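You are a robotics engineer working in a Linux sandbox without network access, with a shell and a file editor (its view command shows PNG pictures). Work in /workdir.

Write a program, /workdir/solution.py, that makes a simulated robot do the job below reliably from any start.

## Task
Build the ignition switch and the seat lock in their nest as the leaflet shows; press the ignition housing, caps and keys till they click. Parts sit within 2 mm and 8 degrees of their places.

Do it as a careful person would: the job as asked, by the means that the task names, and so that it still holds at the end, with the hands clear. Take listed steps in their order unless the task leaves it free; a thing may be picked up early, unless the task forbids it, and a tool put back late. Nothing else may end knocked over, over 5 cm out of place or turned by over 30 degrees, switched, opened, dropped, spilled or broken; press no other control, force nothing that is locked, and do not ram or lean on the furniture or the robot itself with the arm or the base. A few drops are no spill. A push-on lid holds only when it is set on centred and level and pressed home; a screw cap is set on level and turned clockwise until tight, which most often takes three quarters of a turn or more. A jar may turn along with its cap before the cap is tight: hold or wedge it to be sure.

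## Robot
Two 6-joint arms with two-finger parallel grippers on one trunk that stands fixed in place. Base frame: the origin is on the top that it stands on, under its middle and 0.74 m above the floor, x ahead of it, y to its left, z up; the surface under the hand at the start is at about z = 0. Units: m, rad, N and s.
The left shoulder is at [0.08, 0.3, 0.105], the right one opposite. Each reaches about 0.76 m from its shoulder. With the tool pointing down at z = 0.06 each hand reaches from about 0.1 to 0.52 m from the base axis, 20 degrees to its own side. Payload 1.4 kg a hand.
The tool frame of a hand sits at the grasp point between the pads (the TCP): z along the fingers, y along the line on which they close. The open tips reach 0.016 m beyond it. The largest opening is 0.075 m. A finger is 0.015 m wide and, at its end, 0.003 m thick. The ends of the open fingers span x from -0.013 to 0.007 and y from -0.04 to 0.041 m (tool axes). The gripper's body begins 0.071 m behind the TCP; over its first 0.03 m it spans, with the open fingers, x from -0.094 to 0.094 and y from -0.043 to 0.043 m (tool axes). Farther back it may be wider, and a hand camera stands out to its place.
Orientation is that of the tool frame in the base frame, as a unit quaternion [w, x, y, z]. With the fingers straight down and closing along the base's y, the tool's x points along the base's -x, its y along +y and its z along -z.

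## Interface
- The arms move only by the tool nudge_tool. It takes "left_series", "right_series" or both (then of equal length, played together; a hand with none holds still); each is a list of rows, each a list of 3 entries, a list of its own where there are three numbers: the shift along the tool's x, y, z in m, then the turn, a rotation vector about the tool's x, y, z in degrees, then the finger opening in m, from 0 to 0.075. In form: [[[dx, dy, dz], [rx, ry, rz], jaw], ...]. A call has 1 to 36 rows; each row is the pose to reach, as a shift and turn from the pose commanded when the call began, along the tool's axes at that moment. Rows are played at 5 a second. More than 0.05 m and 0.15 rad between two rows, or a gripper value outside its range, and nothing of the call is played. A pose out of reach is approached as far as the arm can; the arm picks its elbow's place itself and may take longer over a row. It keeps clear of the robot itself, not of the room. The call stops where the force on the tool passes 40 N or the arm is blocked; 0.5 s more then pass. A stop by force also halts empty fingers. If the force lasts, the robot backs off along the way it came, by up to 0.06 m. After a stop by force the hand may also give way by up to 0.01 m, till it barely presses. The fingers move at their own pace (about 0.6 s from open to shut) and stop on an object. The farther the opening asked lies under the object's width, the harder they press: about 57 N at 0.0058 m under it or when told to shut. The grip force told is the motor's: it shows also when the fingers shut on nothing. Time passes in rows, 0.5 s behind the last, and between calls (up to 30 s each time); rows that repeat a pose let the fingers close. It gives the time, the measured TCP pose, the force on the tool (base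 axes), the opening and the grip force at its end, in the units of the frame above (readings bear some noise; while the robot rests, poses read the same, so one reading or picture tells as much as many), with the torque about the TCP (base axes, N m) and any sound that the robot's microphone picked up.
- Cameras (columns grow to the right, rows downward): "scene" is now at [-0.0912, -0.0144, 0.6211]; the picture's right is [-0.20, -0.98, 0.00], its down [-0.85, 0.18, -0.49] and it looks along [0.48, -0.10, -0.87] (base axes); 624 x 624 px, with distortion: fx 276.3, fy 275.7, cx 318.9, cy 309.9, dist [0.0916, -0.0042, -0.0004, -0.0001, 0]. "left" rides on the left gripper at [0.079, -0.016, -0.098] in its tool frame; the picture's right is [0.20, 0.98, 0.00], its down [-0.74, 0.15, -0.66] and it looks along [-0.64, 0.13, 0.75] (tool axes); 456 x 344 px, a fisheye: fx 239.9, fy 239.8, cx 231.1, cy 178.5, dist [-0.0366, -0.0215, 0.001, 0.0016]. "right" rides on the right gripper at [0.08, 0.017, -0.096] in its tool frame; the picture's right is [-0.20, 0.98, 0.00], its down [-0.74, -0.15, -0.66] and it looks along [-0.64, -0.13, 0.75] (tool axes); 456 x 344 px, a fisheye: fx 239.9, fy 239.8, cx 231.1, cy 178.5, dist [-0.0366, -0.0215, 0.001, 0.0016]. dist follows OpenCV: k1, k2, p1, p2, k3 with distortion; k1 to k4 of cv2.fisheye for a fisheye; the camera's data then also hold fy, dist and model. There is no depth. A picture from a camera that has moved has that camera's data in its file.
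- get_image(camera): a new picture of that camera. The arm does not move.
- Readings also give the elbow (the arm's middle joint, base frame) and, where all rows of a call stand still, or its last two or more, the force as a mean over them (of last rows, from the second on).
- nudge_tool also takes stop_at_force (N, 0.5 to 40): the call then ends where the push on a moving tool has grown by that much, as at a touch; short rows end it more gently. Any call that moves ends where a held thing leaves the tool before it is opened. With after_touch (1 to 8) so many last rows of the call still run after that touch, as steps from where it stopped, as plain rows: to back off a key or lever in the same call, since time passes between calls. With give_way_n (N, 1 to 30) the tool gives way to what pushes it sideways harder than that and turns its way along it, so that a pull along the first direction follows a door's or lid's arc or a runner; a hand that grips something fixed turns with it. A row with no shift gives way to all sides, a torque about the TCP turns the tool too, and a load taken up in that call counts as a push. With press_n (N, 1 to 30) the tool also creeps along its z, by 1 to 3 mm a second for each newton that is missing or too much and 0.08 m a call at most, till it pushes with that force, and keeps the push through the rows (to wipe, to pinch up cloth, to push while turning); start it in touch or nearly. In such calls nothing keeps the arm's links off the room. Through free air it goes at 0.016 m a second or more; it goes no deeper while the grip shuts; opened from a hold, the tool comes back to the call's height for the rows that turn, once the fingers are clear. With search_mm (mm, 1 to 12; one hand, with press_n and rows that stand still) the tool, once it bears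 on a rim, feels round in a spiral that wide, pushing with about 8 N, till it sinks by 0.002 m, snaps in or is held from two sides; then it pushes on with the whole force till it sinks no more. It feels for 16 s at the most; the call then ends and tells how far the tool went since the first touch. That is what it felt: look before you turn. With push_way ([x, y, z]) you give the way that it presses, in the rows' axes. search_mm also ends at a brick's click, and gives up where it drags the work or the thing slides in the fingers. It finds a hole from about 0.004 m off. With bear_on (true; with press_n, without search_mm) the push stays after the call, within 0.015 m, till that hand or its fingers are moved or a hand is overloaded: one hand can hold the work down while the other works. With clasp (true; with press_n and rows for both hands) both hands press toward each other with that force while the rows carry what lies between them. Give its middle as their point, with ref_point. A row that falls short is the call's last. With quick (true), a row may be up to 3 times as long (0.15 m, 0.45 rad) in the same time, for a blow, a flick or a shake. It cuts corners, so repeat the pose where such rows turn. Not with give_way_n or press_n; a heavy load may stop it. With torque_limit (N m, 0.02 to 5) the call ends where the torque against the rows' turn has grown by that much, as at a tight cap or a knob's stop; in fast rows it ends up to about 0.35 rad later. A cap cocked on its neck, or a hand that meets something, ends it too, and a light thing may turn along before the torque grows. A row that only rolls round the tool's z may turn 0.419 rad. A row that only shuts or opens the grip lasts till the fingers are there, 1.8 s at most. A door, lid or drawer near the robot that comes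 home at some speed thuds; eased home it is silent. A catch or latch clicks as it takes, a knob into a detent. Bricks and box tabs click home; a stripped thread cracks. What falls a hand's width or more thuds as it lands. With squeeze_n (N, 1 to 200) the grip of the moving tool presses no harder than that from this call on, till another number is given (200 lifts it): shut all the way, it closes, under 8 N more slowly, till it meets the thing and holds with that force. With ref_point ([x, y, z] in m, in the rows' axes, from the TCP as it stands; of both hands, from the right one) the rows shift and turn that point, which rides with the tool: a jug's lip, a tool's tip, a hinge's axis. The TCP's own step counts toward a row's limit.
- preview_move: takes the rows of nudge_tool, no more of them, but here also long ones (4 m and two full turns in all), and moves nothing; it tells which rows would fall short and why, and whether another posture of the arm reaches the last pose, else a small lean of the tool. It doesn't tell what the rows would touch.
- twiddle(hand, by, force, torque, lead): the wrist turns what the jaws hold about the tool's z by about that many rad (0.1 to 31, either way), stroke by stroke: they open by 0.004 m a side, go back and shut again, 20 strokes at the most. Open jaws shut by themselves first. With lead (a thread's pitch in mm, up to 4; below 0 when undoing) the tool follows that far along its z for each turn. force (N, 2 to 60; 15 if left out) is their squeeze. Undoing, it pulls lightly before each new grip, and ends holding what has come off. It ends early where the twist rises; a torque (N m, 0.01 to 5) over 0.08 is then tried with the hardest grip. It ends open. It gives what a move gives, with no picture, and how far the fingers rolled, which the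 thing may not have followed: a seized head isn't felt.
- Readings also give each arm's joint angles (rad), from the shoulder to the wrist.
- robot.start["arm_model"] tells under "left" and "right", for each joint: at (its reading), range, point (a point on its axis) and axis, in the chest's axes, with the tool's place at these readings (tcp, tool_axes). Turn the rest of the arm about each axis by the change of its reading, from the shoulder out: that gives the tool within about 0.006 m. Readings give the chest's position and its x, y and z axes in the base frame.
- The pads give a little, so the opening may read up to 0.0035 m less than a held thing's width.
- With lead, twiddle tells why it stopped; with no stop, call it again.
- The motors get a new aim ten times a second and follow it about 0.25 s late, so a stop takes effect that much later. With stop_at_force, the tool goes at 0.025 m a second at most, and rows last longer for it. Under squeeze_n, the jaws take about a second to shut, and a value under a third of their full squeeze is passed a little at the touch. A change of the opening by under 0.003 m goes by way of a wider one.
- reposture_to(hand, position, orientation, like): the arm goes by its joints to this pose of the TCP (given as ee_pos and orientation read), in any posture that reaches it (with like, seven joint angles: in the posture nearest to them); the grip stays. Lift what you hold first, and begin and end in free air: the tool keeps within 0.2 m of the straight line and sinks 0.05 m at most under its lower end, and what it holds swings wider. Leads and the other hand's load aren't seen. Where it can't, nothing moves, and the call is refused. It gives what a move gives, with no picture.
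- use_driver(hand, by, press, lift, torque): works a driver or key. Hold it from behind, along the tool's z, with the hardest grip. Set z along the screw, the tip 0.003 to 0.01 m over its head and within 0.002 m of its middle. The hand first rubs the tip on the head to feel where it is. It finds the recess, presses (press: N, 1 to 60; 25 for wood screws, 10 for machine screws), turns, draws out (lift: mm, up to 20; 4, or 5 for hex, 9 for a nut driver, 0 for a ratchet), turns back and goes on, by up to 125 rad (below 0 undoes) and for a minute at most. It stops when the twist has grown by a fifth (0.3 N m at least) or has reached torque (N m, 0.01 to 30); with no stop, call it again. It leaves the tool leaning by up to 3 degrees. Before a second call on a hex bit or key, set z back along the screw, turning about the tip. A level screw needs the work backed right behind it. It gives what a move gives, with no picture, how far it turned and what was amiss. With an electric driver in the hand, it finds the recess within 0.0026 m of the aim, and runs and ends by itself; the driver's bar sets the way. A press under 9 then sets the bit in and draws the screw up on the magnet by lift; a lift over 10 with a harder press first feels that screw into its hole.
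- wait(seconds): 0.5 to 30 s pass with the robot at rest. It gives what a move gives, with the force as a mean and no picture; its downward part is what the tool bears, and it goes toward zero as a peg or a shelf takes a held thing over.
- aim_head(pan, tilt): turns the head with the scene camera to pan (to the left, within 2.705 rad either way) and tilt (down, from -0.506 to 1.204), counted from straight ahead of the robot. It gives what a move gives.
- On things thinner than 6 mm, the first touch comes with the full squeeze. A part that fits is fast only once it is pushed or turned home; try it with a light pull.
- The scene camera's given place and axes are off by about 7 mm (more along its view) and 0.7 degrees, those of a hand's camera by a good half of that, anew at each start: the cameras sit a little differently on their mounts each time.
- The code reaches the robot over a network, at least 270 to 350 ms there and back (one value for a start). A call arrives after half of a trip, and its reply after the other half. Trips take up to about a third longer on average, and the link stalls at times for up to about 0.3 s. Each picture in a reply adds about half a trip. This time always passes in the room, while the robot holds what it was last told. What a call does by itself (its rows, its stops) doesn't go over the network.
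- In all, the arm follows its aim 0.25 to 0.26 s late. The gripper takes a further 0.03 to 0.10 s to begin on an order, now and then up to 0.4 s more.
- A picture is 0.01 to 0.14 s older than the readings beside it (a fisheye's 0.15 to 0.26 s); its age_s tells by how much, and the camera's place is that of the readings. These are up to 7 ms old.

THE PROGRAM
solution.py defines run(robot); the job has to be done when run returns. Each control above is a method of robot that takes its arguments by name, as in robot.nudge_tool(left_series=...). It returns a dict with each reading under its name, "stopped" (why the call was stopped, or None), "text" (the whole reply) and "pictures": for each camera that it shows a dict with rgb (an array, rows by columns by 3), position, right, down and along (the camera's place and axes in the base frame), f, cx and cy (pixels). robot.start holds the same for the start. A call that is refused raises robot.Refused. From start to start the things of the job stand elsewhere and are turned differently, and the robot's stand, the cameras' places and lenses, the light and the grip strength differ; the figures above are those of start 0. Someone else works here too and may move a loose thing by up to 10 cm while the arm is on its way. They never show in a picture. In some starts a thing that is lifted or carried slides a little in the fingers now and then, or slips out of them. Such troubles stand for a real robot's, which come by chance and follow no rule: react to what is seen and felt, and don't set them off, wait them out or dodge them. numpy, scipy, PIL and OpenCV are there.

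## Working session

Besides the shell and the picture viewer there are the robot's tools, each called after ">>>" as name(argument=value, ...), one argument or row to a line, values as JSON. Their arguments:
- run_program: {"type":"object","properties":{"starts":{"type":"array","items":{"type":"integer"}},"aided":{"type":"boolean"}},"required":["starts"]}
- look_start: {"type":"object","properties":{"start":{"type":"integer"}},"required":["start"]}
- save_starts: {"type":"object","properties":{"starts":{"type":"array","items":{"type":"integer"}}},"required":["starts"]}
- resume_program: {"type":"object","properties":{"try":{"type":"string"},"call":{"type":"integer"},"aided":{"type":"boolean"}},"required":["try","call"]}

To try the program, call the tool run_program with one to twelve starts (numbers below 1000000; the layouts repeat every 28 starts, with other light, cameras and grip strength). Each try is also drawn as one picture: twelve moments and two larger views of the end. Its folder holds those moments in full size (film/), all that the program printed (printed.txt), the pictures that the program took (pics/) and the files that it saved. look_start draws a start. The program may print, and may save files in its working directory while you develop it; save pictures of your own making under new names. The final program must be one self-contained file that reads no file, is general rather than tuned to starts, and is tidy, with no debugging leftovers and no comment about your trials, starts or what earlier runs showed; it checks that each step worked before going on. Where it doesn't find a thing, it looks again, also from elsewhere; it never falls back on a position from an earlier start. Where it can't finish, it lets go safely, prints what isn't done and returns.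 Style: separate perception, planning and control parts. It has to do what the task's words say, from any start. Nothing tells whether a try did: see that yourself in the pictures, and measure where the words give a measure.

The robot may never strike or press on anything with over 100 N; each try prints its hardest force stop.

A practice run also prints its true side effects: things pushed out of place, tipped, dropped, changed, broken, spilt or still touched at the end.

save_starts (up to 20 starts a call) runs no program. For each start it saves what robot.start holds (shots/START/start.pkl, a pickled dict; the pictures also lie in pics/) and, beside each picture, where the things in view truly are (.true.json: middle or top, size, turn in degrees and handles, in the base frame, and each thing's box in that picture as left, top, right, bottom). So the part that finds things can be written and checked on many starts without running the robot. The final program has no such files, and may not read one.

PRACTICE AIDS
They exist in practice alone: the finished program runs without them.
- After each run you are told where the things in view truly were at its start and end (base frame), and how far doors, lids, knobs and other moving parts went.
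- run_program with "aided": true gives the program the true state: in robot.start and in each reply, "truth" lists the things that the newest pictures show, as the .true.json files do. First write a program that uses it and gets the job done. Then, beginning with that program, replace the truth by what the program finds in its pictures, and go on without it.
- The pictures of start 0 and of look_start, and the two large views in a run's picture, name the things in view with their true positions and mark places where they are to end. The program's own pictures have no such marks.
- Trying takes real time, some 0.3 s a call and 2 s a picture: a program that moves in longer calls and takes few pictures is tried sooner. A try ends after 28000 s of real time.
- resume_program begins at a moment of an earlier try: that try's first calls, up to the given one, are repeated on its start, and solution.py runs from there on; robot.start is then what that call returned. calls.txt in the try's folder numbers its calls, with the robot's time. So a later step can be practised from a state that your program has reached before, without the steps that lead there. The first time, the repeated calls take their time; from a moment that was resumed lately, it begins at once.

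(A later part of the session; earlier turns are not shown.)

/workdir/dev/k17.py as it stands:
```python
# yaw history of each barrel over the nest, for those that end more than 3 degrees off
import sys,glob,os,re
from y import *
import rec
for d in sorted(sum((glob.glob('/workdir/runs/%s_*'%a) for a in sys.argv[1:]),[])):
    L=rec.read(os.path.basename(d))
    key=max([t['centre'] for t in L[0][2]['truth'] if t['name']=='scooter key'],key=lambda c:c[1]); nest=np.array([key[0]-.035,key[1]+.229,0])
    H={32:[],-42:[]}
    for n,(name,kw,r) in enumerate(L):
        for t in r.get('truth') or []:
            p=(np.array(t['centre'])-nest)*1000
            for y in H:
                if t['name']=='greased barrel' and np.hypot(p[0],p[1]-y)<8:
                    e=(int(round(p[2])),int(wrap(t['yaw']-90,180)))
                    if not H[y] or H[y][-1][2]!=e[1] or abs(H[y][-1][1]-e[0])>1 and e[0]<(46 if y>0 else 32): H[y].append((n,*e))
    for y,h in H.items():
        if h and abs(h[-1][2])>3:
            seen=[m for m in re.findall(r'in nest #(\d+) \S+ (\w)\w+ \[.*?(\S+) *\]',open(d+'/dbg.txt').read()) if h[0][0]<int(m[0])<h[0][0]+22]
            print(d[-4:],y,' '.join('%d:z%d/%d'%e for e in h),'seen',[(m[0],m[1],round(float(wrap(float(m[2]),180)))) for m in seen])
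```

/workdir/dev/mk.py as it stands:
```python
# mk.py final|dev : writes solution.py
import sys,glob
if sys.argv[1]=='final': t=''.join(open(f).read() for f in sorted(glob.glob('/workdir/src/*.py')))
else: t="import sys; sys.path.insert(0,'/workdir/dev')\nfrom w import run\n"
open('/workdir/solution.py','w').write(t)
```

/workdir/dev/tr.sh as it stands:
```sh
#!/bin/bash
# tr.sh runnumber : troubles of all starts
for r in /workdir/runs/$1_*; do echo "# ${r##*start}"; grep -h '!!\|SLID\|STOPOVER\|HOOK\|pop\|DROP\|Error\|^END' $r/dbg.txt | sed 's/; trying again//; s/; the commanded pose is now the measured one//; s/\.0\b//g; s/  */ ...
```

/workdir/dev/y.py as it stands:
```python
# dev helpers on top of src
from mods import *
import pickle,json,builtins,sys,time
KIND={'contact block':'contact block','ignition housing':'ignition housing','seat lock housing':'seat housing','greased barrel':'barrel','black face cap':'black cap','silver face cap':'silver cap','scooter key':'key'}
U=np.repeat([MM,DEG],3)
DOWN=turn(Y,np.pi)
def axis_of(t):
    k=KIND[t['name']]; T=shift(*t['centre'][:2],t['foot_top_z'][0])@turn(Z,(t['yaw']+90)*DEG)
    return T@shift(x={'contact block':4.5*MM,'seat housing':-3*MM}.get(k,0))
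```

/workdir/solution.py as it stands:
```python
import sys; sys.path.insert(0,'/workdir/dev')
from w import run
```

>>> run_program(
  starts=[2024,2025,2026,2027,2028,2029,2030,2031,2032,2033,2034,2035],
  aided=true,
)

```text
start 2024: the program ran to its end; ended at 460 s after 234 calls; force stops 0; side effects: none; picture: runs/052_start2024/film.png
truly, at the start (base frame, m): contact block middle [0.241, 0.25, 0.01], turned -54.0 degrees; seat lock housing middle [0.386, -0.083, 0.015], turned 118.0 degrees; greased barrel middle [0.175, 0.099, 0.017], turned -24.0 degrees; greased barrel middle [0.179, 0.01, 0.017], turned -87.0 degrees; ignition housing middle [0.405, 0.064, 0.015], turned -44.0 degrees; black face cap middle [0.419, 0.18, 0.008], turned 178.0 degrees; silver face cap middle [0.357, 0.183, 0.008], turned -6.0 degrees; scooter key middle [0.333, -0.181, 0.031], turned -90.0 degrees; scooter key middle [0.333, -0.223, 0.031], turned -90.0 degrees; stock carton middle [0.66, -0.42, 0.045], turned -94.0 degrees; leaflet middle [0.603, 0.045, 0.133], turned -93.0 degrees; stock carton middle [0.65, 0.53, 0.045], turned -84.0 degrees
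truly, at the end (base frame, m): contact block middle [0.294, 0.08, 0.016], turned -89.0 degrees; seat lock housing middle [0.301, 0.006, 0.021], turned -90.0 degrees; greased barrel middle [0.299, 0.08, 0.04], turned -90.0 degrees; ignition housing middle [0.298, 0.08, 0.035], turned -90.0 degrees; black face cap middle [0.298, 0.08, 0.051], turned 148.0 degrees; silver face cap middle [0.298, 0.006, 0.037], turned -34.0 degrees; scooter key middle [0.298, 0.006, 0.042], turned -90.0 degrees; scooter key middle [0.299, 0.08, 0.056], turned 90.0 degrees; stock carton middle [0.66, -0.42, 0.045], turned -94.0 degrees

start 2025: the program ran to its end; ended at 498 s after 252 calls; force stops 0; side effects: none; picture: runs/052_start2025/film.png
truly, at the start (base frame, m): contact block middle [0.453, 0.252, 0.01], turned 166.0 degrees; seat lock housing middle [0.165, 0.203, 0.015], turned 93.0 degrees; greased barrel middle [0.409, 0.116, 0.017], turned 126.0 degrees; greased barrel middle [0.35, 0.168, 0.017], turned -167.0 degrees; ignition housing middle [0.197, 0.074, 0.015], turned -143.0 degrees; black face cap middle [0.168, -0.01, 0.008], turned 40.0 degrees; silver face cap middle [0.287, -0.147, 0.008], turned -174.0 degrees; scooter key middle [0.333, -0.231, 0.031], turned -90.0 degrees; scooter key middle [0.333, -0.273, 0.031], turned -90.0 degrees; stock carton middle [0.65, 0.48, 0.045], turned -84.0 degrees; stock carton middle [0.66, -0.47, 0.045], turned -94.0 degrees; leaflet middle [0.616, 0.001, 0.133], turned -90.0 degrees
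truly, at the end (base frame, m): contact block middle [0.294, 0.03, 0.016], turned -89.0 degrees; seat lock housing middle [0.301, -0.044, 0.021], turned -90.0 degrees; greased barrel middle [0.298, -0.043, 0.026], turned 90.0 degrees; ignition housing middle [0.298, 0.03, 0.035], turned -89.0 degrees; black face cap middle [0.298, 0.03, 0.051], turned 69.0 degrees; silver face cap middle [0.298, -0.044, 0.037], turned -159.0 degrees; scooter key middle [0.298, -0.043, 0.042], turned -90.0 degrees; scooter key middle [0.299, 0.03, 0.056], turned -90.0 degrees

start 2026: the program ran to its end; ended at 505 s after 254 calls; force stops 0; side effects: none; picture: runs/052_start2026/film.png
truly, at the start (base frame, m): contact block middle [0.369, 0.202, 0.01], turned 85.0 degrees; seat lock housing middle [0.388, 0.05, 0.015], turned -3.0 degrees; greased barrel middle [0.126, 0.18, 0.017], turned -44.0 degrees; greased barrel middle [0.309, 0.287, 0.017], turned -84.0 degrees; ignition housing middle [0.152, 0.102, 0.015], turned -28.0 degrees; black face cap middle [0.361, -0.102, 0.008], turned -148.0 degrees; silver face cap middle [0.149, 0.034, 0.008], turned -36.0 degrees; scooter key middle [0.333, -0.181, 0.031], turned -90.0 degrees; scooter key middle [0.333, -0.223, 0.031], turned -90.0 degrees; leaflet middle [0.572, -0.05, 0.133], turned -90.0 degrees; stock carton middle [0.66, -0.42, 0.045], turned -94.0 degrees; stock carton middle [0.65, 0.53, 0.045], turned -84.0 degrees
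truly, at the end (base frame, m): contact block middle [0.294, 0.08, 0.016], turned -89.0 degrees; seat lock housing middle [0.301, 0.006, 0.021], turned -90.0 degrees; greased barrel middle [0.298, 0.007, 0.026], turned -90.0 degrees; greased barrel middle [0.299, 0.08, 0.04], turned -93.0 degrees; ignition housing middle [0.298, 0.08, 0.035], turned -91.0 degrees; black face cap middle [0.298, 0.08, 0.051], turned 151.0 degrees; silver face cap middle [0.298, 0.006, 0.037], turned -65.0 degrees; scooter key middle [0.299, 0.007, 0.042], turned -91.0 degrees; scooter key middle [0.299, 0.08, 0.056], turned 90.0 degrees; stock carton middle [0.66, -0.42, 0.045], turned -94.0 degrees

start 2027: the program ran to its end; ended at 491 s after 250 calls; force stops 0; side effects: none; picture: runs/052_start2027/film.png
truly, at the start (base frame, m): contact block middle [0.177, 0.214, 0.01], turned 159.0 degrees; seat lock housing middle [0.194, 0.022, 0.015], turned 166.0 degrees; greased barrel middle [0.158, 0.098, 0.017], turned 159.0 degrees; greased barrel middle [0.434, -0.172, 0.017], turned -162.0 degrees; ignition housing middle [0.273, -0.204, 0.015], turned 179.0 degrees; black face cap middle [0.177, -0.075, 0.008], turned 92.0 degrees; silver face cap middle [0.133, -0.045, 0.008], turned 2.0 degrees; scooter key middle [0.333, -0.281, 0.031], turned -90.0 degrees; scooter key middle [0.333, -0.323, 0.031], turned -90.0 degrees; stock carton middle [0.65, 0.43, 0.045], turned -84.0 degrees; leaflet middle [0.569, 0.014, 0.133], turned -86.0 degrees; stock carton middle [0.66, -0.52, 0.045], turned -94.0 degrees
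truly, at the end (base frame, m): contact block middle [0.293, -0.02, 0.016], turned -90.0 degrees; seat lock housing middle [0.301, -0.094, 0.021], turned -89.0 degrees; greased barrel middle [0.298, -0.02, 0.04], turned 92.0 degrees; greased barrel middle [0.298, -0.094, 0.026], turned 90.0 degrees; ignition housing middle [0.298, -0.02, 0.035], turned -90.0 degrees; black face cap middle [0.298, -0.02, 0.051], turned 78.0 degrees; silver face cap middle [0.298, -0.094, 0.037], turned 3.0 degrees; scooter key middle [0.297, -0.02, 0.056], turned -90.0 degrees; scooter key middle [0.297, -0.094, 0.042], turned -91.0 degrees; stock carton middle [0.65, 0.43, 0.045], turned -84.0 degrees

start 2028: the program ran to its end; ended at 550 s after 263 calls; force stops 0; side effects: none; picture: runs/052_start2028/film.png
truly, at the start (base frame, m): contact block middle [0.375, 0.131, 0.01], turned 23.0 degrees; seat lock housing middle [0.325, -0.094, 0.015], turned 77.0 degrees; greased barrel middle [0.239, 0.157, 0.017], turned 16.0 degrees; greased barrel middle [0.186, -0.007, 0.017], turned -149.0 degrees; ignition housing middle [0.304, 0.356, 0.015], turned 20.0 degrees; black face cap middle [0.39, 0.053, 0.008], turned -100.0 degrees; silver face cap middle [0.276, -0.164, 0.008], turned -76.0 degrees; scooter key middle [0.283, -0.231, 0.031], turned -90.0 degrees; scooter key middle [0.283, -0.273, 0.031], turned -90.0 degrees; stock carton middle [0.6, 0.48, 0.045], turned -84.0 degrees; stock carton middle [0.61, -0.47, 0.045], turned -94.0 degrees; leaflet middle [0.558, 0.031, 0.133], turned -95.0 degrees
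truly, at the end (base frame, m): contact block middle [0.244, 0.03, 0.016], turned -89.0 degrees; seat lock housing middle [0.251, -0.044, 0.021], turned -92.0 degrees; greased barrel middle [0.248, -0.043, 0.026], turned -90.0 degrees; ignition housing middle [0.248, 0.03, 0.035], turned -90.0 degrees; black face cap middle [0.248, 0.03, 0.051], turned -85.0 degrees; silver face cap middle [0.248, -0.044, 0.037], turned -45.0 degrees; scooter key middle [0.247, -0.043, 0.042], turned -90.0 degrees; scooter key middle [0.247, 0.031, 0.056], turned -91.0 degrees; stock carton middle [0.6, 0.48, 0.045], turned -84.0 degrees; stock carton middle [0.61, -0.47, 0.045], turned -94.0 degrees

start 2029: the program ran to its end; ended at 493 s after 235 calls; force stops 0; side effects: none; picture: runs/052_start2029/film.png
truly, at the start (base frame, m): contact block middle [0.439, 0.029, 0.01], turned 44.0 degrees; seat lock housing middle [0.232, -0.314, 0.015], turned 122.0 degrees; greased barrel middle [0.368, 0.034, 0.017], turned 66.0 degrees; greased barrel middle [0.443, 0.364, 0.017], turned 175.0 degrees; ignition housing middle [0.235, -0.166, 0.015], turned -45.0 degrees; black face cap middle [0.305, 0.171, 0.008], turned -94.0 degrees; silver face cap middle [0.196, 0.099, 0.008], turned 15.0 degrees; scooter key middle [0.333, -0.231, 0.031], turned -90.0 degrees; scooter key middle [0.333, -0.273, 0.031], turned -90.0 degrees; stock carton middle [0.65, 0.48, 0.045], turned -84.0 degrees; stock carton middle [0.66, -0.47, 0.045], turned -94.0 degrees; leaflet middle [0.603, 0.037, 0.133], turned -90.0 degrees
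truly, at the end (base frame, m): contact block middle [0.293, 0.03, 0.016], turned -90.0 degrees; seat lock housing middle [0.301, -0.044, 0.021], turned -90.0 degrees; greased barrel middle [0.298, -0.044, 0.026], turned 86.0 degrees; ignition housing middle [0.298, 0.03, 0.035], turned -90.0 degrees; black face cap middle [0.298, 0.03, 0.051], turned -109.0 degrees; silver face cap middle [0.298, -0.044, 0.037], turned -15.0 degrees; scooter key middle [0.299, -0.044, 0.042], turned -90.0 degrees; scooter key middle [0.298, 0.031, 0.056], turned -90.0 degrees

start 2030: the program ran to its end; ended at 512 s after 240 calls; force stops 0; side effects: none; picture: runs/052_start2030/film.png
truly, at the start (base frame, m): contact block middle [0.169, 0.018, 0.01], turned -46.0 degrees; seat lock housing middle [0.333, 0.245, 0.015], turned -136.0 degrees; greased barrel middle [0.397, 0.467, 0.017], turned -2.0 degrees; greased barrel middle [0.208, 0.263, 0.017], turned 176.0 degrees; ignition housing middle [0.289, 0.366, 0.015], turned -63.0 degrees; black face cap middle [0.413, 0.134, 0.008], turned 164.0 degrees; silver face cap middle [0.212, -0.168, 0.008], turned -20.0 degrees; scooter key middle [0.333, -0.131, 0.031], turned -90.0 degrees; scooter key middle [0.333, -0.173, 0.031], turned -90.0 degrees; leaflet middle [0.557, 0.164, 0.133], turned -94.0 degrees; stock carton middle [0.66, -0.37, 0.045], turned -94.0 degrees; stock carton middle [0.65, 0.58, 0.045], turned -84.0 degrees
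truly, at the end (base frame, m): contact block middle [0.294, 0.13, 0.016], turned -89.0 degrees; seat lock housing middle [0.301, 0.056, 0.021], turned -90.0 degrees; greased barrel middle [0.298, 0.056, 0.026], turned 88.0 degrees; ignition housing middle [0.298, 0.13, 0.035], turned -89.0 degrees; black face cap middle [0.298, 0.13, 0.051], turned -166.0 degrees; silver face cap middle [0.298, 0.056, 0.037], turned -50.0 degrees; scooter key middle [0.297, 0.056, 0.042], turned -90.0 degrees; scooter key middle [0.299, 0.13, 0.056], turned -90.0 degrees; stock carton middle [0.66, -0.37, 0.045], turned -94.0 degrees

start 2031: the program ran to its end; ended at 481 s after 239 calls; force stops 0; side effects: none; picture: runs/052_start2031/film.png
truly, at the start (base frame, m): contact block middle [0.317, -0.049, 0.01], turned 39.0 degrees; seat lock housing middle [0.14, -0.134, 0.015], turned -146.0 degrees; greased barrel middle [0.154, 0.188, 0.017], turned 136.0 degrees; greased barrel middle [0.375, 0.289, 0.017], turned -38.0 degrees; ignition housing middle [0.397, 0.207, 0.015], turned -137.0 degrees; black face cap middle [0.162, 0.05, 0.008], turned 154.0 degrees; silver face cap middle [0.367, 0.02, 0.008], turned -152.0 degrees; scooter key middle [0.283, -0.231, 0.031], turned -90.0 degrees; scooter key middle [0.283, -0.273, 0.031], turned -90.0 degrees; leaflet middle [0.507, -0.12, 0.133], turned -89.0 degrees; stock carton middle [0.6, 0.48, 0.045], turned -84.0 degrees; stock carton middle [0.61, -0.47, 0.045], turned -94.0 degrees
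truly, at the end (base frame, m): contact block middle [0.243, 0.03, 0.016], turned -90.0 degrees; seat lock housing middle [0.251, -0.044, 0.021], turned -90.0 degrees; greased barrel middle [0.248, -0.043, 0.026], turned 88.0 degrees; greased barrel middle [0.248, 0.03, 0.04], turned -93.0 degrees; ignition housing middle [0.248, 0.03, 0.035], turned 90.0 degrees; black face cap middle [0.248, 0.03, 0.051], turned 139.0 degrees; silver face cap middle [0.248, -0.044, 0.037], turned -122.0 degrees; scooter key middle [0.247, -0.043, 0.042], turned -91.0 degrees; scooter key middle [0.247, 0.03, 0.056], turned -91.0 degrees; stock carton middle [0.6, 0.48, 0.045], turned -84.0 degrees; stock carton middle [0.61, -0.47, 0.045], turned -94.0 degrees

start 2032: the program ran to its end; ended at 483 s after 249 calls; force stops 0; side effects: none; picture: runs/052_start2032/film.png
truly, at the start (base frame, m): contact block middle [0.157, -0.261, 0.01], turned -11.0 degrees; seat lock housing middle [0.269, -0.345, 0.015], turned 90.0 degrees; greased barrel middle [0.223, 0.117, 0.017], turned -29.0 degrees; greased barrel middle [0.175, -0.077, 0.017], turned 157.0 degrees; ignition housing middle [0.089, 0.093, 0.015], turned -93.0 degrees; black face cap middle [0.16, 0.236, 0.008], turned -115.0 degrees; silver face cap middle [0.195, 0.023, 0.008], turned 166.0 degrees; scooter key middle [0.333, -0.281, 0.031], turned -90.0 degrees; scooter key middle [0.333, -0.323, 0.031], turned -90.0 degrees; stock carton middle [0.65, 0.43, 0.045], turned -84.0 degrees; leaflet middle [0.525, 0.013, 0.133], turned -88.0 degrees; stock carton middle [0.66, -0.52, 0.045], turned -94.0 degrees
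truly, at the end (base frame, m): contact block middle [0.293, -0.02, 0.016], turned -91.0 degrees; seat lock housing middle [0.301, -0.094, 0.021], turned -90.0 degrees; greased barrel middle [0.298, -0.02, 0.04], turned 92.0 degrees; ignition housing middle [0.298, -0.02, 0.035], turned -89.0 degrees; black face cap middle [0.298, -0.02, 0.051], turned 109.0 degrees; silver face cap middle [0.298, -0.094, 0.037], turned 137.0 degrees; scooter key middle [0.298, -0.02, 0.056], turned -91.0 degrees; scooter key middle [0.298, -0.095, 0.042], turned -91.0 degrees; stock carton middle [0.65, 0.43, 0.045], turned -84.0 degrees

start 2033: the program ran to its end; ended at 480 s after 236 calls; force stops 1, the hardest at 40 N; side effects: none; picture: runs/052_start2033/film.png
truly, at the start (base frame, m): contact block middle [0.167, 0.099, 0.01], turned 179.0 degrees; seat lock housing middle [0.417, 0.016, 0.015], turned 133.0 degrees; greased barrel middle [0.307, 0.208, 0.017], turned 17.0 degrees; greased barrel middle [0.306, 0.135, 0.017], turned -66.0 degrees; ignition housing middle [0.26, 0.387, 0.015], turned -89.0 degrees; black face cap middle [0.181, -0.038, 0.008], turned -26.0 degrees; silver face cap middle [0.159, -0.228, 0.008], turned -141.0 degrees; scooter key middle [0.333, -0.231, 0.031], turned -90.0 degrees; scooter key middle [0.333, -0.273, 0.031], turned -90.0 degrees; leaflet middle [0.582, 0.09, 0.133], turned -88.0 degrees; stock carton middle [0.65, 0.48, 0.045], turned -84.0 degrees; stock carton middle [0.66, -0.47, 0.045], turned -94.0 degrees
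truly, at the end (base frame, m): contact block middle [0.294, 0.03, 0.016], turned -90.0 degrees; seat lock housing middle [0.301, -0.044, 0.021], turned -90.0 degrees; greased barrel middle [0.298, -0.044, 0.026], turned -91.0 degrees; ignition housing middle [0.298, 0.03, 0.035], turned -88.0 degrees; black face cap middle [0.298, 0.03, 0.051], turned 4.0 degrees; silver face cap middle [0.298, -0.044, 0.037], turned -143.0 degrees; scooter key middle [0.298, -0.044, 0.042], turned -91.0 degrees; scooter key middle [0.298, 0.031, 0.056], turned -90.0 degrees; stock carton middle [0.65, 0.48, 0.045], turned -84.0 degrees

start 2034: the program ran to its end; ended at 471 s after 237 calls; force stops 0; side effects: none; picture: runs/052_start2034/film.png
truly, at the start (base frame, m): contact block middle [0.201, 0.092, 0.01], turned 23.0 degrees; seat lock housing middle [0.382, -0.101, 0.015], turned -65.0 degrees; greased barrel middle [0.211, -0.004, 0.017], turned 1.0 degrees; greased barrel middle [0.389, 0.031, 0.017], turned 166.0 degrees; ignition housing middle [0.302, 0.203, 0.015], turned 3.0 degrees; black face cap middle [0.403, 0.161, 0.008], turned 77.0 degrees; silver face cap middle [0.332, 0.132, 0.008], turned -131.0 degrees; scooter key middle [0.333, -0.231, 0.031], turned -90.0 degrees; scooter key middle [0.333, -0.273, 0.031], turned -90.0 degrees; leaflet middle [0.548, 0.091, 0.133], turned -86.0 degrees; stock carton middle [0.65, 0.48, 0.045], turned -84.0 degrees; stock carton middle [0.66, -0.47, 0.045], turned -94.0 degrees
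truly, at the end (base frame, m): contact block middle [0.293, 0.03, 0.016], turned -90.0 degrees; seat lock housing middle [0.301, -0.044, 0.021], turned -90.0 degrees; greased barrel middle [0.298, 0.03, 0.04], turned 88.0 degrees; ignition housing middle [0.298, 0.03, 0.035], turned -90.0 degrees; black face cap middle [0.298, 0.03, 0.051], turned 107.0 degrees; silver face cap middle [0.298, -0.044, 0.037], turned -161.0 degrees; scooter key middle [0.298, -0.044, 0.042], turned -91.0 degrees; scooter key middle [0.298, 0.03, 0.056], turned -90.0 degrees

start 2035: the program ran to its end; ended at 613 s after 301 calls; force stops 0; side effects: none; picture: runs/052_start2035/film.png
truly, at the start (base frame, m): contact block middle [0.213, 0.036, 0.01], turned 105.0 degrees; seat lock housing middle [0.409, 0.089, 0.015], turned -110.0 degrees; greased barrel middle [0.317, 0.475, 0.017], turned 171.0 degrees; ignition housing middle [0.206, 0.201, 0.015], turned 102.0 degrees; black face cap middle [0.15, 0.176, 0.008], turned -34.0 degrees; silver face cap middle [0.165, -0.179, 0.008], turned -94.0 degrees; scooter key middle [0.333, -0.081, 0.031], turned -90.0 degrees; scooter key middle [0.333, -0.123, 0.031], turned -90.0 degrees; leaflet middle [0.569, 0.169, 0.133], turned -90.0 degrees; stock carton middle [0.66, -0.32, 0.045], turned -94.0 degrees; stock carton middle [0.65, 0.63, 0.045], turned -84.0 degrees
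truly, at the end (base frame, m): contact block middle [0.293, 0.18, 0.016], turned -90.0 degrees; seat lock housing middle [0.301, 0.106, 0.021], turned -90.0 degrees; greased barrel middle [0.298, 0.18, 0.04], turned 88.0 degrees; greased barrel middle [0.299, 0.106, 0.026], turned -89.0 degrees; ignition housing middle [0.298, 0.18, 0.035], turned 89.0 degrees; black face cap middle [0.298, 0.18, 0.051], turned -49.0 degrees; silver face cap middle [0.298, 0.106, 0.037], turned 57.0 degrees; scooter key middle [0.298, 0.18, 0.056], turned -90.0 degrees; scooter key middle [0.299, 0.106, 0.042], turned 90.0 degrees; stock carton middle [0.66, -0.32, 0.045], turned -94.0 degrees
```

```bash
cd /workdir; dev/tr.sh 052 | tr '\n' ' ' | sed 's/# 2/\n2/g'; cd dev; OMP_NUM_THREADS=1 python k17.py 052
```

```text
2024 END 460s 
2025 !! ignition barrel: the grip on the barrel has the wrong width [129 262s] END 498s 
2026 !! contact block: the contact block does not go home [65 167s] END 504s 
2027 END 490s 
2028 END 550s 
2029 END 493s 
2030  in hand #87 0.94 SLID open 26.2 [-0.8 -0.1 3. -0.1 -1.4 0.6] {err [ 0.1 -0.6 -0.9] yaw -1 tilt 1/1} T [ 1.4 0.5 13.3] END 511s 
2031 END 481s 
2032  grip right cost 7.4 lean -20 > -20 STOPOVER 94s END 483s 
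2033 END 480s 
2034 END 471s 
2035 END 612s 2025 32 110:z82/-3 112:z72/-4 117:z45/-4 118:z40/-5 128:z40/-4 seen [('120', 'T', -6)]
2029 -42 137:z72/-3 139:z68/-5 141:z55/-6 145:z46/-5 146:z31/-4 147:z26/-4 seen [('149', 'T', -4)]
```

```bash
cd /workdir && awk 'length>120' src/*.py | head; wc -l src/*.py; cat dev/dl.sh; cat dev/tr.sh; ls runs 2>/dev/null | tail -5; ls
```

```text
   134 src/a_geometry.py
   164 src/b_shapes.py
   102 src/c_models.py
   273 src/d_vision.py
   274 src/e_kinematics.py
   121 src/f_survey.py
   807 src/g_bench.py
   488 src/h_planning.py
   208 src/i_control.py
   441 src/j_job.py
  3012 total
#!/bin/bash
# dl.sh run from to [width]
awk "/$2/,/${3:-^END}/" /workdir/runs/$1/dbg.txt | grep -v 'sight\|look at' | sed 's/; the commanded pose is now the measured one//; s/; trying again//; s/  */ /g; s/\[ /[/g; s/the \(right\|left\) tool went since the first touch/went/' | cut -c1-${4:-150}
#!/bin/bash
# tr.sh runnumber : troubles of all starts
for r in /workdir/runs/$1_*; do echo "# ${r##*start}"; grep -h '!!\|SLID\|STOPOVER\|HOOK\|pop\|DROP\|Error\|^END' $r/dbg.txt | sed 's/; trying again//; s/; the commanded pose is now the measured one//; s/\.0\b//g; s/  */ /g' | cut -c1-${2:-140}; done
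052_start2031
052_start2032
052_start2033
052_start2034
052_start2035
dev
pics
runs
shots
solution.py
src
start0
```

```bash
cd /workdir && dev/dl.sh 052_start2025 '== ignition barrel' '== seat lock barrel' 220 | head -80
```

```text
== ignition barrel call 99 212s
 examine #101 [114. 118.] d 77 barrel 1.05 silver 0.36 black 0.09 {err [2. 0.8 0.1] yaw 0 tilt 0/0}
 grip left cost 0.6 lean 0 > 0 218s
 pinpoint #105 True 0.89 {err [2.2 0.7 0.2] yaw 0 tilt 0/0}
 taken #108 open 13.5 0.82 [0.8 -0.7 -0.1 -0.1 -0.1 3. ] {err [2.9 1.1 -0.4] yaw 4 tilt 0/0}
 in hand #111 0.92 [-0.1 -0.1 0. 0. -0.3 -1.5] {err [1.2 -0.4 -0.6] yaw 5 tilt 0/1} T [0. -0.6 23.1]
 in hand #115 0.93 [0.1 -0. 0. -0. 0.1 -0. ] {err [1. -0.7 -0.6] yaw 4 tilt 0/0} T [0.4 -0.3 23.1]
 aligned [-0. 0.3 26.4 0. -0.1 -0. ] 241s
 lowered True [-0. 0.3 0.3 -0.2 -0.2 0.1]
 inserted True [-0. 0.3 0.3 -0.2 -0.2 0.1] 245s
 in nest #120 0.98 True [-0.1 0.2 -1.1 -0.2 -0.1 -6. ] {err [-0.1 0.2 -1.1] yaw -1 tilt 0/0}
 pinpoint #122 True 0.99 {err [-0.4 -0.3 -1. ] yaw 1 tilt 1/0}
 grip left cost 4.1 lean -0 > 0 251s
 pinpoint #126 True 0.95 {err [0. -0.1 -0.8] yaw -1 tilt 1/0}
!! ignition barrel: the grip on the barrel has the wrong width [129 262s]
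 locate [68. -230.] [132, 134, 136]
 candidate 7.5 like 0.45 room 1.0 [159. -341. 76.] {err [158.9 -372.6 36. ] yaw 55 tilt 15/0} 0s
 candidate 5.8 like 0.35 room 1.0 [152. -333. 82.] {err [152.1 -365.2 41.9] yaw -28 tilt 161/0} 0s
 candidate 2.1 like 0.15 room 1.0 [178. -287. 84.] {err [178.3 -319.3 44.5] yaw -36 tilt 70/0} 0s
 candidate 4.4 like 0.39 room 1.0 [170. -275. 86.] {err [170.2 -307.2 45.5] yaw 1 tilt 117/0} 0s
 locate [0. 32.] [138, 140, 142]
 candidate 83.4 like 0.92 room 1.0 [-1. 32. 40.] {err [-1.2 0.1 -0. ] yaw 3 tilt 3/0} 0s
 candidate 86.3 like 0.93 room 1.0 [-1. 32. 40.] {err [-1.4 -0.1 -0.1] yaw 3 tilt 3/0} 1s
 candidate 0.5 like 0.47 room 0.0 [-115. 1. 9.] {err [-115.2 -30.7 -31.1] yaw -15 tilt 15/0} 0s
 candidate 0.6 like 0.48 room 0.0 [-26. 87. 7.] {err [-25.7 55.4 -33.3] yaw 39 tilt 37/0} 1s
 candidate -0.8 like -0.42 room 0.0 [5. 85. 12.] {err [5. 52.6 -27.9] yaw 8 tilt 134/0} 1s
== seat lock barrel call 142 296s
```

```bash
cd /workdir && cat src/j_job.py
```

```text
# ======================================================================== control: the job

class Lost(Trouble):
    """A part is nowhere to be seen."""


class Builder:
    """Finds the parts and builds them in, one step after the other."""

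    ATTEMPTS = 16
    HEAD_AIMS = [(0, 1.05), (0.4, 1.0), (-0.4, 1.0), (0, 0.8)]

    def __init__(self, robot):
        self.rig = Rig(robot)
        self.bench = None
        self.load = None
        self.tries_left = 0     # how often the load may still be offered to the nest before it is taken anew
        self.misgrips = 0       # how often in a row the fingers have failed to get the part
        self.clicks = 0         # the clicks heard before this step
        self.shunned = []       # tool poses that have been of no use in this step
        self.last_place = np.zeros(2)

    def planner(self, but=None, bold=False):
        return Planner(self.bench, self.rig.arms, self.shunned, but, caution=0.3 if self.load or bold else 1.0)

    # ---- moving about

    def travel(self, arm, pose, opening=None):
        path = self.planner().path(arm, pose, arm.opening if opening is None else opening, self.load)
        self.shunned.append(pose)
        if path is None:
            raise Trouble(f"the {arm.hand} arm has no clear way")
        arm.follow(path, opening)
        self.shunned.pop()

    def move(self, arm, pose, opening=None):
        """Only one arm is out at a time."""
        for other in self.rig.arms:
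            if other is not arm and not other.resting:
                self.park(other)
        self.travel(arm, pose, opening)
        self.last_place = pose[:2, 3]

    def park(self, arm):
        pose = self.planner().rest_pose(arm)
        if pose is None:
            raise Trouble(f"the {arm.hand} arm has no place to rest")
        self.travel(arm, pose)
        arm.rest = arm.stance.joints

    def park_both(self):
        for arm in self.rig.arms:
            if not arm.resting:
                self.park(arm)

    # ---- finding things

    def scene_pictures(self):
        yield self.rig.robot.start["pictures"]["scene"]
        for pan, tilt in self.HEAD_AIMS:
            self.rig.call("aim_head", pan=pan, tilt=tilt)
            yield self.rig.picture("scene")

    def prepare(self):
        """Finds the nest, surveys the bench, and calibrates both arms on the nest."""
        for picture in self.scene_pictures():
            nest = Bench.find_nest(self.rig.scene_view(picture))
            if nest is not None:
                break
        else:
            raise Trouble("the nest is not to be seen")
        self.rig.calibration.stand = inverse(nest)
        self.bench = Bench(self.rig.calibration)
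        self.bench.survey(self.rig.scene_view(picture))
        for arm in self.rig.arms:
            insist(partial(self.park, arm))
        self.bench.survey(self.rig.scene_view(self.rig.picture("scene")))
        for arm in self.rig.arms:
            if not insist(partial(self.calibrate, arm)):
                raise Trouble(f"the {arm.hand} arm could not be calibrated")

    def calibrate(self, arm):
        sightings = 0
        for _ in range(2):
            for pose in self.planner().calibration_poses(arm):
                self.move(arm, pose, WIDE_OPEN)
                view = self.rig.hand_view(arm)
                self.bench.sight_fingers(view)
                sightings += self.bench.sight_fixture(view, "nest")
            if sightings >= 4:
                return
        raise Trouble(f"the {arm.hand} camera does not make out the nest")

    def view_of(self, spot):
        """A hand camera's view of a spot, each time from elsewhere; or None."""
        for _ in range(3):
            arm, pose = self.planner().viewpoint(spot)
            if arm and insist(partial(self.move, arm, pose, WIDE_OPEN), tries=1):
                self.shunned.append(pose)
                return self.rig.hand_view(arm)
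        return None

    def look_at(self, spot):
        view = self.view_of(spot)
        if view is None:
            self.bench.dismiss(spot)
            return
        if any(spot is other for other in self.bench.spots):
            self.bench.examine(view, spot)
        self.bench.look_round(view, spot)

    def look_from_all_sides(self, step, spot):
        """Looks for a part that may lie among other things round a spot."""
        arm, poses = self.planner().poses_round(spot)
        landmark, views = self.bench.landmark_near(spot, 0.1), []
        for pose in poses:
            if insist(partial(self.move, arm, pose, WIDE_OPEN), tries=1):
                views.append(self.rig.hand_view(arm))
                if landmark:
                    self.bench.sight_fixture(views[-1], landmark)
        if len(views) > 1:
            self.bench.locate(views, step.kind, spot, ways_in(step))

    def look_at_suspects(self, step):
        while (spot := self.bench.next_suspect()) is not None:
            self.look_from_all_sides(step, spot)
            yield

    def search(self, step):
        """Looks ever more widely, pausing after each look."""
        yield
        yield from self.look_at_suspects(step)
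        hint = self.bench.last_seen
        self.look_at(hint)
        yield
        for level in (1, 2, 2):
            insist(self.park_both)
            self.bench.start_afresh()
            if level > 1:
                self.bench.dropped.add(step.kind)
            self.bench.survey(self.rig.scene_view(self.rig.picture("scene")))
            yield
            if level > 1:
                self.bench.suspect_everything(hint)
            yield from self.look_at_suspects(step)
            while (spot := self.bench.unswept_spot(hint, level)) is not None:
                self.look_at(spot)
                yield

    def find(self, step):
        """The parts for a step, once all of its kind are known and all odd spots are examined."""
        for _ in self.search(step):
            while (spot := self.bench.next_spot(self.last_place)) is not None:
                self.look_at(spot)
            parts = self.bench.parts_of(step.kind)
            if len(parts) == self.bench.stock[step.kind]:
                return [part for part in parts if part.fixture == "nest"] or parts
        raise Lost(f"a {step.kind} is nowhere to be seen")

    # ---- handling a part

    def move_for(self, step, part):
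        """The best move for a part; with less room to spare if it is hard to get at."""
        move = Route(self.planner(but=part), step).pick(part)
        if move.cost > 4 * Route.REGRIP:
            tight = Route(self.planner(but=part, bold=True), step).pick(part)
            return tight if tight.cost < move.cost - Route.REGRIP else move
        return move

    def shove(self, part):
        """Pushes a part toward the open mat.  If there is no way to, all grips on it get another chance."""
        arm, start, end = self.planner(but=part, bold=True).shove(part)
        if arm is None:
            self.bench.forget(part)
            for arm in self.rig.arms:
                arm.stops.clear()
            return
        self.move(arm, shift(z=HOVER) @ start, 0)
        self.shunned.append(start)
        self.bench.parts.remove(part)
        self.bench.expect(part.kind, part.spot + (end - start)[:2, 3])
        arm.line(start, 8 * MM)
        arm.line(end, 5 * MM)
        arm.rise(HOVER)

    def approach(self, step):
        """Brings a hand over a part that it has just seen there; the part and the move."""
        seen, spots = None, []
        for _ in range(6):
            options = [(self.move_for(step, part), part) for part in self.find(step)]
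            move, part = min(options, key=lambda option: option[0].cost)
            if move.arm is None or self.misgrips > 2 and part.hemmed:
                self.misgrips = 0
                self.shove(part)
                raise Trouble(f"the {step.kind} could not be gripped where it lay")
            hover = shift(z=HOVER) @ part.pose @ move.grips.reaches[move.index]
            if part is seen and move.arm.miss(hover, np.zeros(3)) < 12 * MM:
                return part, move
            self.move(move.arm, hover, move.grips.width + SLACK + 6 * MM)
            spots.append(part.spot)
            if sum(np.linalg.norm(spot - part.spot) < 5 * MM for spot in spots) > 2:
                return part, move
            seen = self.bench.review(self.rig.hand_view(move.arm), part)
        raise Trouble(f"the {step.kind} keeps changing its place")

    def pick(self, step):
        part, (_, arm, grips, index, _) = self.approach(step)
        grip, tips = grips.reaches[index], np.array([0, 0, 16 * MM])
        self.shunned.append(part.pose @ grip)
        arm.set_jaw(grips.width + SLACK)
        top = apply(part.pose, part.body.shape.corners)[:, 2].max()
        above = shift(z=max(top - apply(part.pose @ grip, tips)[2], 0) + 7 * MM)
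        for _ in range(3):
            arm.settle(above @ part.pose @ grip, tips, 1.2 * MM, 2)
            if not self.bench.pinpoint(self.rig.hand_view(arm), part):
                raise Trouble(f"the {step.kind} is no longer as it was seen")
            if arm.miss(above @ part.pose @ grip, tips) < 2.5 * MM:
                break
        aim = part.pose @ grip
        self.misgrips += 1
        arm.line(aim, 8 * MM)
        if not -2 * MM < arm.pose[2, 3] - aim[2, 3] < 3 * MM:
            arm.settle(aim, tips, 1.2 * MM, 2)
        if arm.pose[2, 3] > aim[2, 3] + 4 * MM:
            raise Trouble(f"the fingers met something on their way to the {step.kind}")
        astray = apply(inverse(arm.pose) @ aim, tips) - tips
        held = shift(*astray * (1, 0, 1)) @ inverse(grips.poses[index])
        arm.set_jaw(0)
        if not -4.2 * MM < arm.opening - grips.width < 0.9 * MM:
            self.bench.forget(part)
            arm.set_jaw(max(arm.opening, grips.width) + SLACK)
            raise Trouble(f"the grip on the {step.kind} has the wrong width")
        self.shunned.pop()
        self.bench.parts.remove(part)
        load = Load(arm, step.kind, grips.width, arm.opening, held, held)
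        self.load = self.bench.as_taken(self.rig.hand_view(arm), load)
        self.tries_left = 4 if step.kind == "key" else 2    # a key cannot be stood up on the mat
        self.misgrips = 0
        arm.rise(HOVER - 5 * MM)
        if abs(cant := untwist(inverse(grips.poses[index]) @ grip)[3]) > DEG:
            self.load = self.bench.as_taken(self.rig.hand_view(arm), self.load, cant)
        if arm.opening < self.load.opening - MM:
            self.watch_load()

    def has_load(self):
        """Whether the part is still in the hand; if it has fallen, that is noted."""
        if self.load and self.load.arm.opening < 2.5 * MM:
            self.bench.expect(self.load.kind, self.load.arm.pose[:2, 3])
            self.load = None
        return self.load is not None

    def watch_load(self, over_nest=False):
        """Sees how the part sits in the hand."""
        if not self.has_load():
            raise Trouble("the part has slipped out")
        view = self.rig.hand_view(self.load.arm)
        if over_nest:
            self.bench.sight_fixture(view, "nest", [Body(SHAPES[self.load.kind], view.tool @ self.load.held)])
        self.load = self.bench.in_hand(view, self.load)

    def tool_at(self, place, height):
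        """The tool's pose that has the part at this height over a place."""
        return shift(z=height) @ place.pose @ inverse(self.load.held)

    def gap(self, place):
        return (self.load.arm.pose @ self.load.held)[2, 3] - place.pose[2, 3]

    def align(self, step):
        """Brings the part to just above a place, until a look shows that it is there."""
        arm, place = self.load.arm, None
        for looks in range(6):
            if place is None or arm.miss(self.tool_at(place, place.depth + 8 * MM), self.load.held[:3, 3]) > 6 * MM:
                place = Route(self.planner(), step).put(self.load, self.tries_left > 0)
                if place is None:
                    raise Trouble(f"the {step.kind} cannot be put down as it is held")
                self.move(arm, self.tool_at(place, place.depth + 14 * MM))
            else:
                arm.settle(self.tool_at(place, place.depth + 2.5 * MM), self.load.held[:3, 3], 0.6 * MM, 3)
            self.watch_load(place.in_nest)
            tolerance = (1 + 0.25 * looks) * MM * (1 if place.in_nest else 3)
            if arm.miss(self.tool_at(place, place.depth + 2.5 * MM), self.load.held[:3, 3]) < tolerance:
                break
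        return place

    def lower(self, place):
        """Lowers the part as far as it goes freely; whether it got there."""
        for height in sorted({max(place.depth - 7.5 * MM, -MM), -MM}, reverse=True):
            self.load.arm.line(self.tool_at(place, height), 5 * MM)
            if self.gap(place) > height + 3.5 * MM:
                return False
        return True

    def learn_by_touch(self, place):
        """A part that rests on the nest's top shows how far from the camera it is held."""
        arm, held = self.load.arm, self.load.held
        ray = apply(held, SHAPES[self.load.kind].middle) - arm.calibration.mount(arm.hand)[:3, 3]
        lack = np.clip(place.depth - self.gap(place), -3 * MM, 3 * MM)
        amend = frame(origin=0.8 * ray * lack / min(arm.pose[2, :3] @ ray, -0.08))
        self.load = self.load._replace(taken=amend @ self.load.taken, held=amend @ held)

    def has_clicked(self, step):
        return step.clicks and self.rig.clicks > self.clicks

    def insert(self, step, place):
        """Puts the part in, feeling for the way where it has to; whether it went home."""
        arm = self.load.arm
        if self.has_clicked(step) or not step.clicks and self.lower(place):
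            return True
        if not step.clicks and step.kind != "barrel":
            self.learn_by_touch(place)
        if step.kind == "key":      # feeling round would draw its tip off the keyway's mouth
            arm.line(self.tool_at(place, place.depth - 6 * MM), 3 * MM)
        arm.press(12, 2, search_mm=4)
        if step.clicks and not self.has_clicked(step) and self.has_load() and self.gap(place) < place.depth - 2.5 * MM:
            arm.press(18, 8)
        arm.relax()
        if step.clicks:
            return self.has_clicked(step)
        return self.has_load() and self.gap(place) < 3 * MM

    def release(self):
        """Lets the part go and leaves it; where it was let go."""
        load, arm, self.load = self.load, self.load.arm, None
        pose = arm.pose @ load.held
        arm.set_jaw(load.width + SLACK)
        arm.rise(HOVER)
        return pose

    def put(self, step):
        """Takes the part home, or to a stopover; whether it is home."""
        arm, place = self.load.arm, self.align(step)
        if not place.in_nest:
            self.lower(place)
            self.bench.expect(step.kind, apply(self.release(), SHAPES[step.kind].middle)[:2])
            return False
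        if not self.insert(step, place):
            self.tries_left -= 1
            raise Trouble(f"the {step.name} does not go home")
        self.release()
        return step.clicks or self.inspect(step, self.rig.hand_view(arm), frame(place.pose[:3, :3], step.home[:3, 3]))

    def inspect(self, step, view, pose):
        """Looks how a part sits that was let go in the nest, from elsewhere if need be; whether it is home."""
        fit, plain = self.bench.in_nest(view, step.kind, pose)
        for _ in range(3):
            if not plain and (view := self.view_of(pose[:2, 3])):
                fit, plain = self.bench.in_nest(view, step.kind, pose)
        if fit.likeness < 0.35:
            self.bench.expect(step.kind, pose[:2, 3])
            return False
        self.bench.add_part(step.kind, fit.pose, "nest")
        return self.take_stock(step)

    def take_stock(self, step):
        """Whether a part is seen to sit in its home; it is then no longer loose."""
        for part in self.bench.parts:
            if part.fixture == "nest" and is_home(step, part.pose):
                self.bench.parts.remove(part)
                return True
        return False

    # ---- the steps

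    def attempt(self, step):
        """Takes the part one stage further; whether it is home."""
        if self.has_clicked(step):      # it may click in by its own fall
            if self.has_load():
                self.release()
            return True
        if not self.has_load():
            self.find(step)
            if self.take_stock(step):
                return True
            self.pick(step)
        if self.put(step):
            return True
        if self.tries_left <= 0:
            for earlier in BEDS.get(step.name, []):
                self.restore(earlier)
        return False

    def restore(self, step):
        """Builds a part in anew if it is seen not to sit in its home."""
        if view := self.view_of(step.home[:2, 3]):
            self.bench.remove_built(step.kind, step.home)
            if self.inspect(step, view, step.home):
                self.bench.add_built(step.kind, step.home)
            else:
                self.build(step)

    def back_off(self):
        self.has_load()
        for arm in self.rig.arms:
            if arm.pose[2, 3] < 0.1:
                insist(partial(arm.rise, HOVER))

    def build(self, step):
        self.shunned.clear()
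        self.clicks = self.rig.clicks
        for _ in range(self.ATTEMPTS):
            try:
                if self.attempt(step):
                    self.bench.add_built(step.kind, step.home)
                    return
            except Lost:
                raise
            except Trouble as trouble:
                print(f"{step.name}: {trouble}; trying again")
                self.back_off()
        raise Trouble(f"the {step.name} could not be built in")

    def withdraw(self, step):
        """Sets down what is still held, and takes the hands clear."""
        self.tries_left = 0
        insist(lambda: self.has_load() and self.put(step))
        if self.bench:
            insist(self.park_both)


def insist(action, tries=3):
    """Tries an action a few times; whether it went through."""
    for _ in range(tries):
        try:
            action()
            return True
        except Trouble as trouble:
            print(f"{trouble}; trying again")
    return False


def run(robot):
    builder, done = Builder(robot), 0
    try:
        builder.prepare()
        for done, step in enumerate(STEPS):
            builder.build(step)
    except Trouble as trouble:
        print(f"Stopped: {trouble}.  Not done: {', '.join(step.name for step in STEPS[done:])}.")
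    builder.withdraw(STEPS[done])
```

```bash
cd /workdir && OMP_NUM_THREADS=1 python dev/mk.py final && wc -l solution.py && python -m py_compile solution.py && grep -n 'open(\|pickle\|truth\|dbg\|imwrite\|np.load\|import ' solution.py | head -30; python -m pyflakes solution.py 2>/dev/null | head; cp solution.py dev/final_053.py; head -40 solution.py
```

```text
3012 solution.py
7:from collections import namedtuple
8:from copy import copy
9:from functools import cache, cached_property, partial
10:from itertools import product
11:from operator import attrgetter
13:import cv2
14:import numpy as np
15:from scipy.optimize import linear_sum_assignment
16:from scipy.sparse.csgraph import dijkstra
17:from scipy.spatial import ConvexHull
18:from scipy.spatial.transform import Rotation
"""Builds the scooter's ignition switch and seat lock in their nest.

Lengths are in metres (the drawings of the parts in millimetres), angles in radians.
A pose is a 4 x 4 matrix.  The world frame is that of the nest: its origin lies on the
table under the nest's middle, x points away from the robot and z up.
"""
from collections import namedtuple
from copy import copy
from functools import cache, cached_property, partial
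from itertools import product
from operator import attrgetter

import cv2
import numpy as np
from scipy.optimize import linear_sum_assignment
from scipy.sparse.csgraph import dijkstra
from scipy.spatial import ConvexHull
from scipy.spatial.transform import Rotation

MM = 1e-3
DEG = np.pi / 180
X, Y, Z = np.eye(3)
HANDS = ("left", "right")
WIDE_OPEN = 75 * MM


# ======================================================================== geometry

def skew(v):
    return np.array([[0, -v[2], v[1]], [v[2], 0, -v[0]], [-v[1], v[0], 0]])


def rotation(vector):
    return cv2.Rodrigues(np.asarray(vector, float))[0]


def rotvec(matrix):
    return cv2.Rodrigues(np.ascontiguousarray(matrix))[0].ravel()
```

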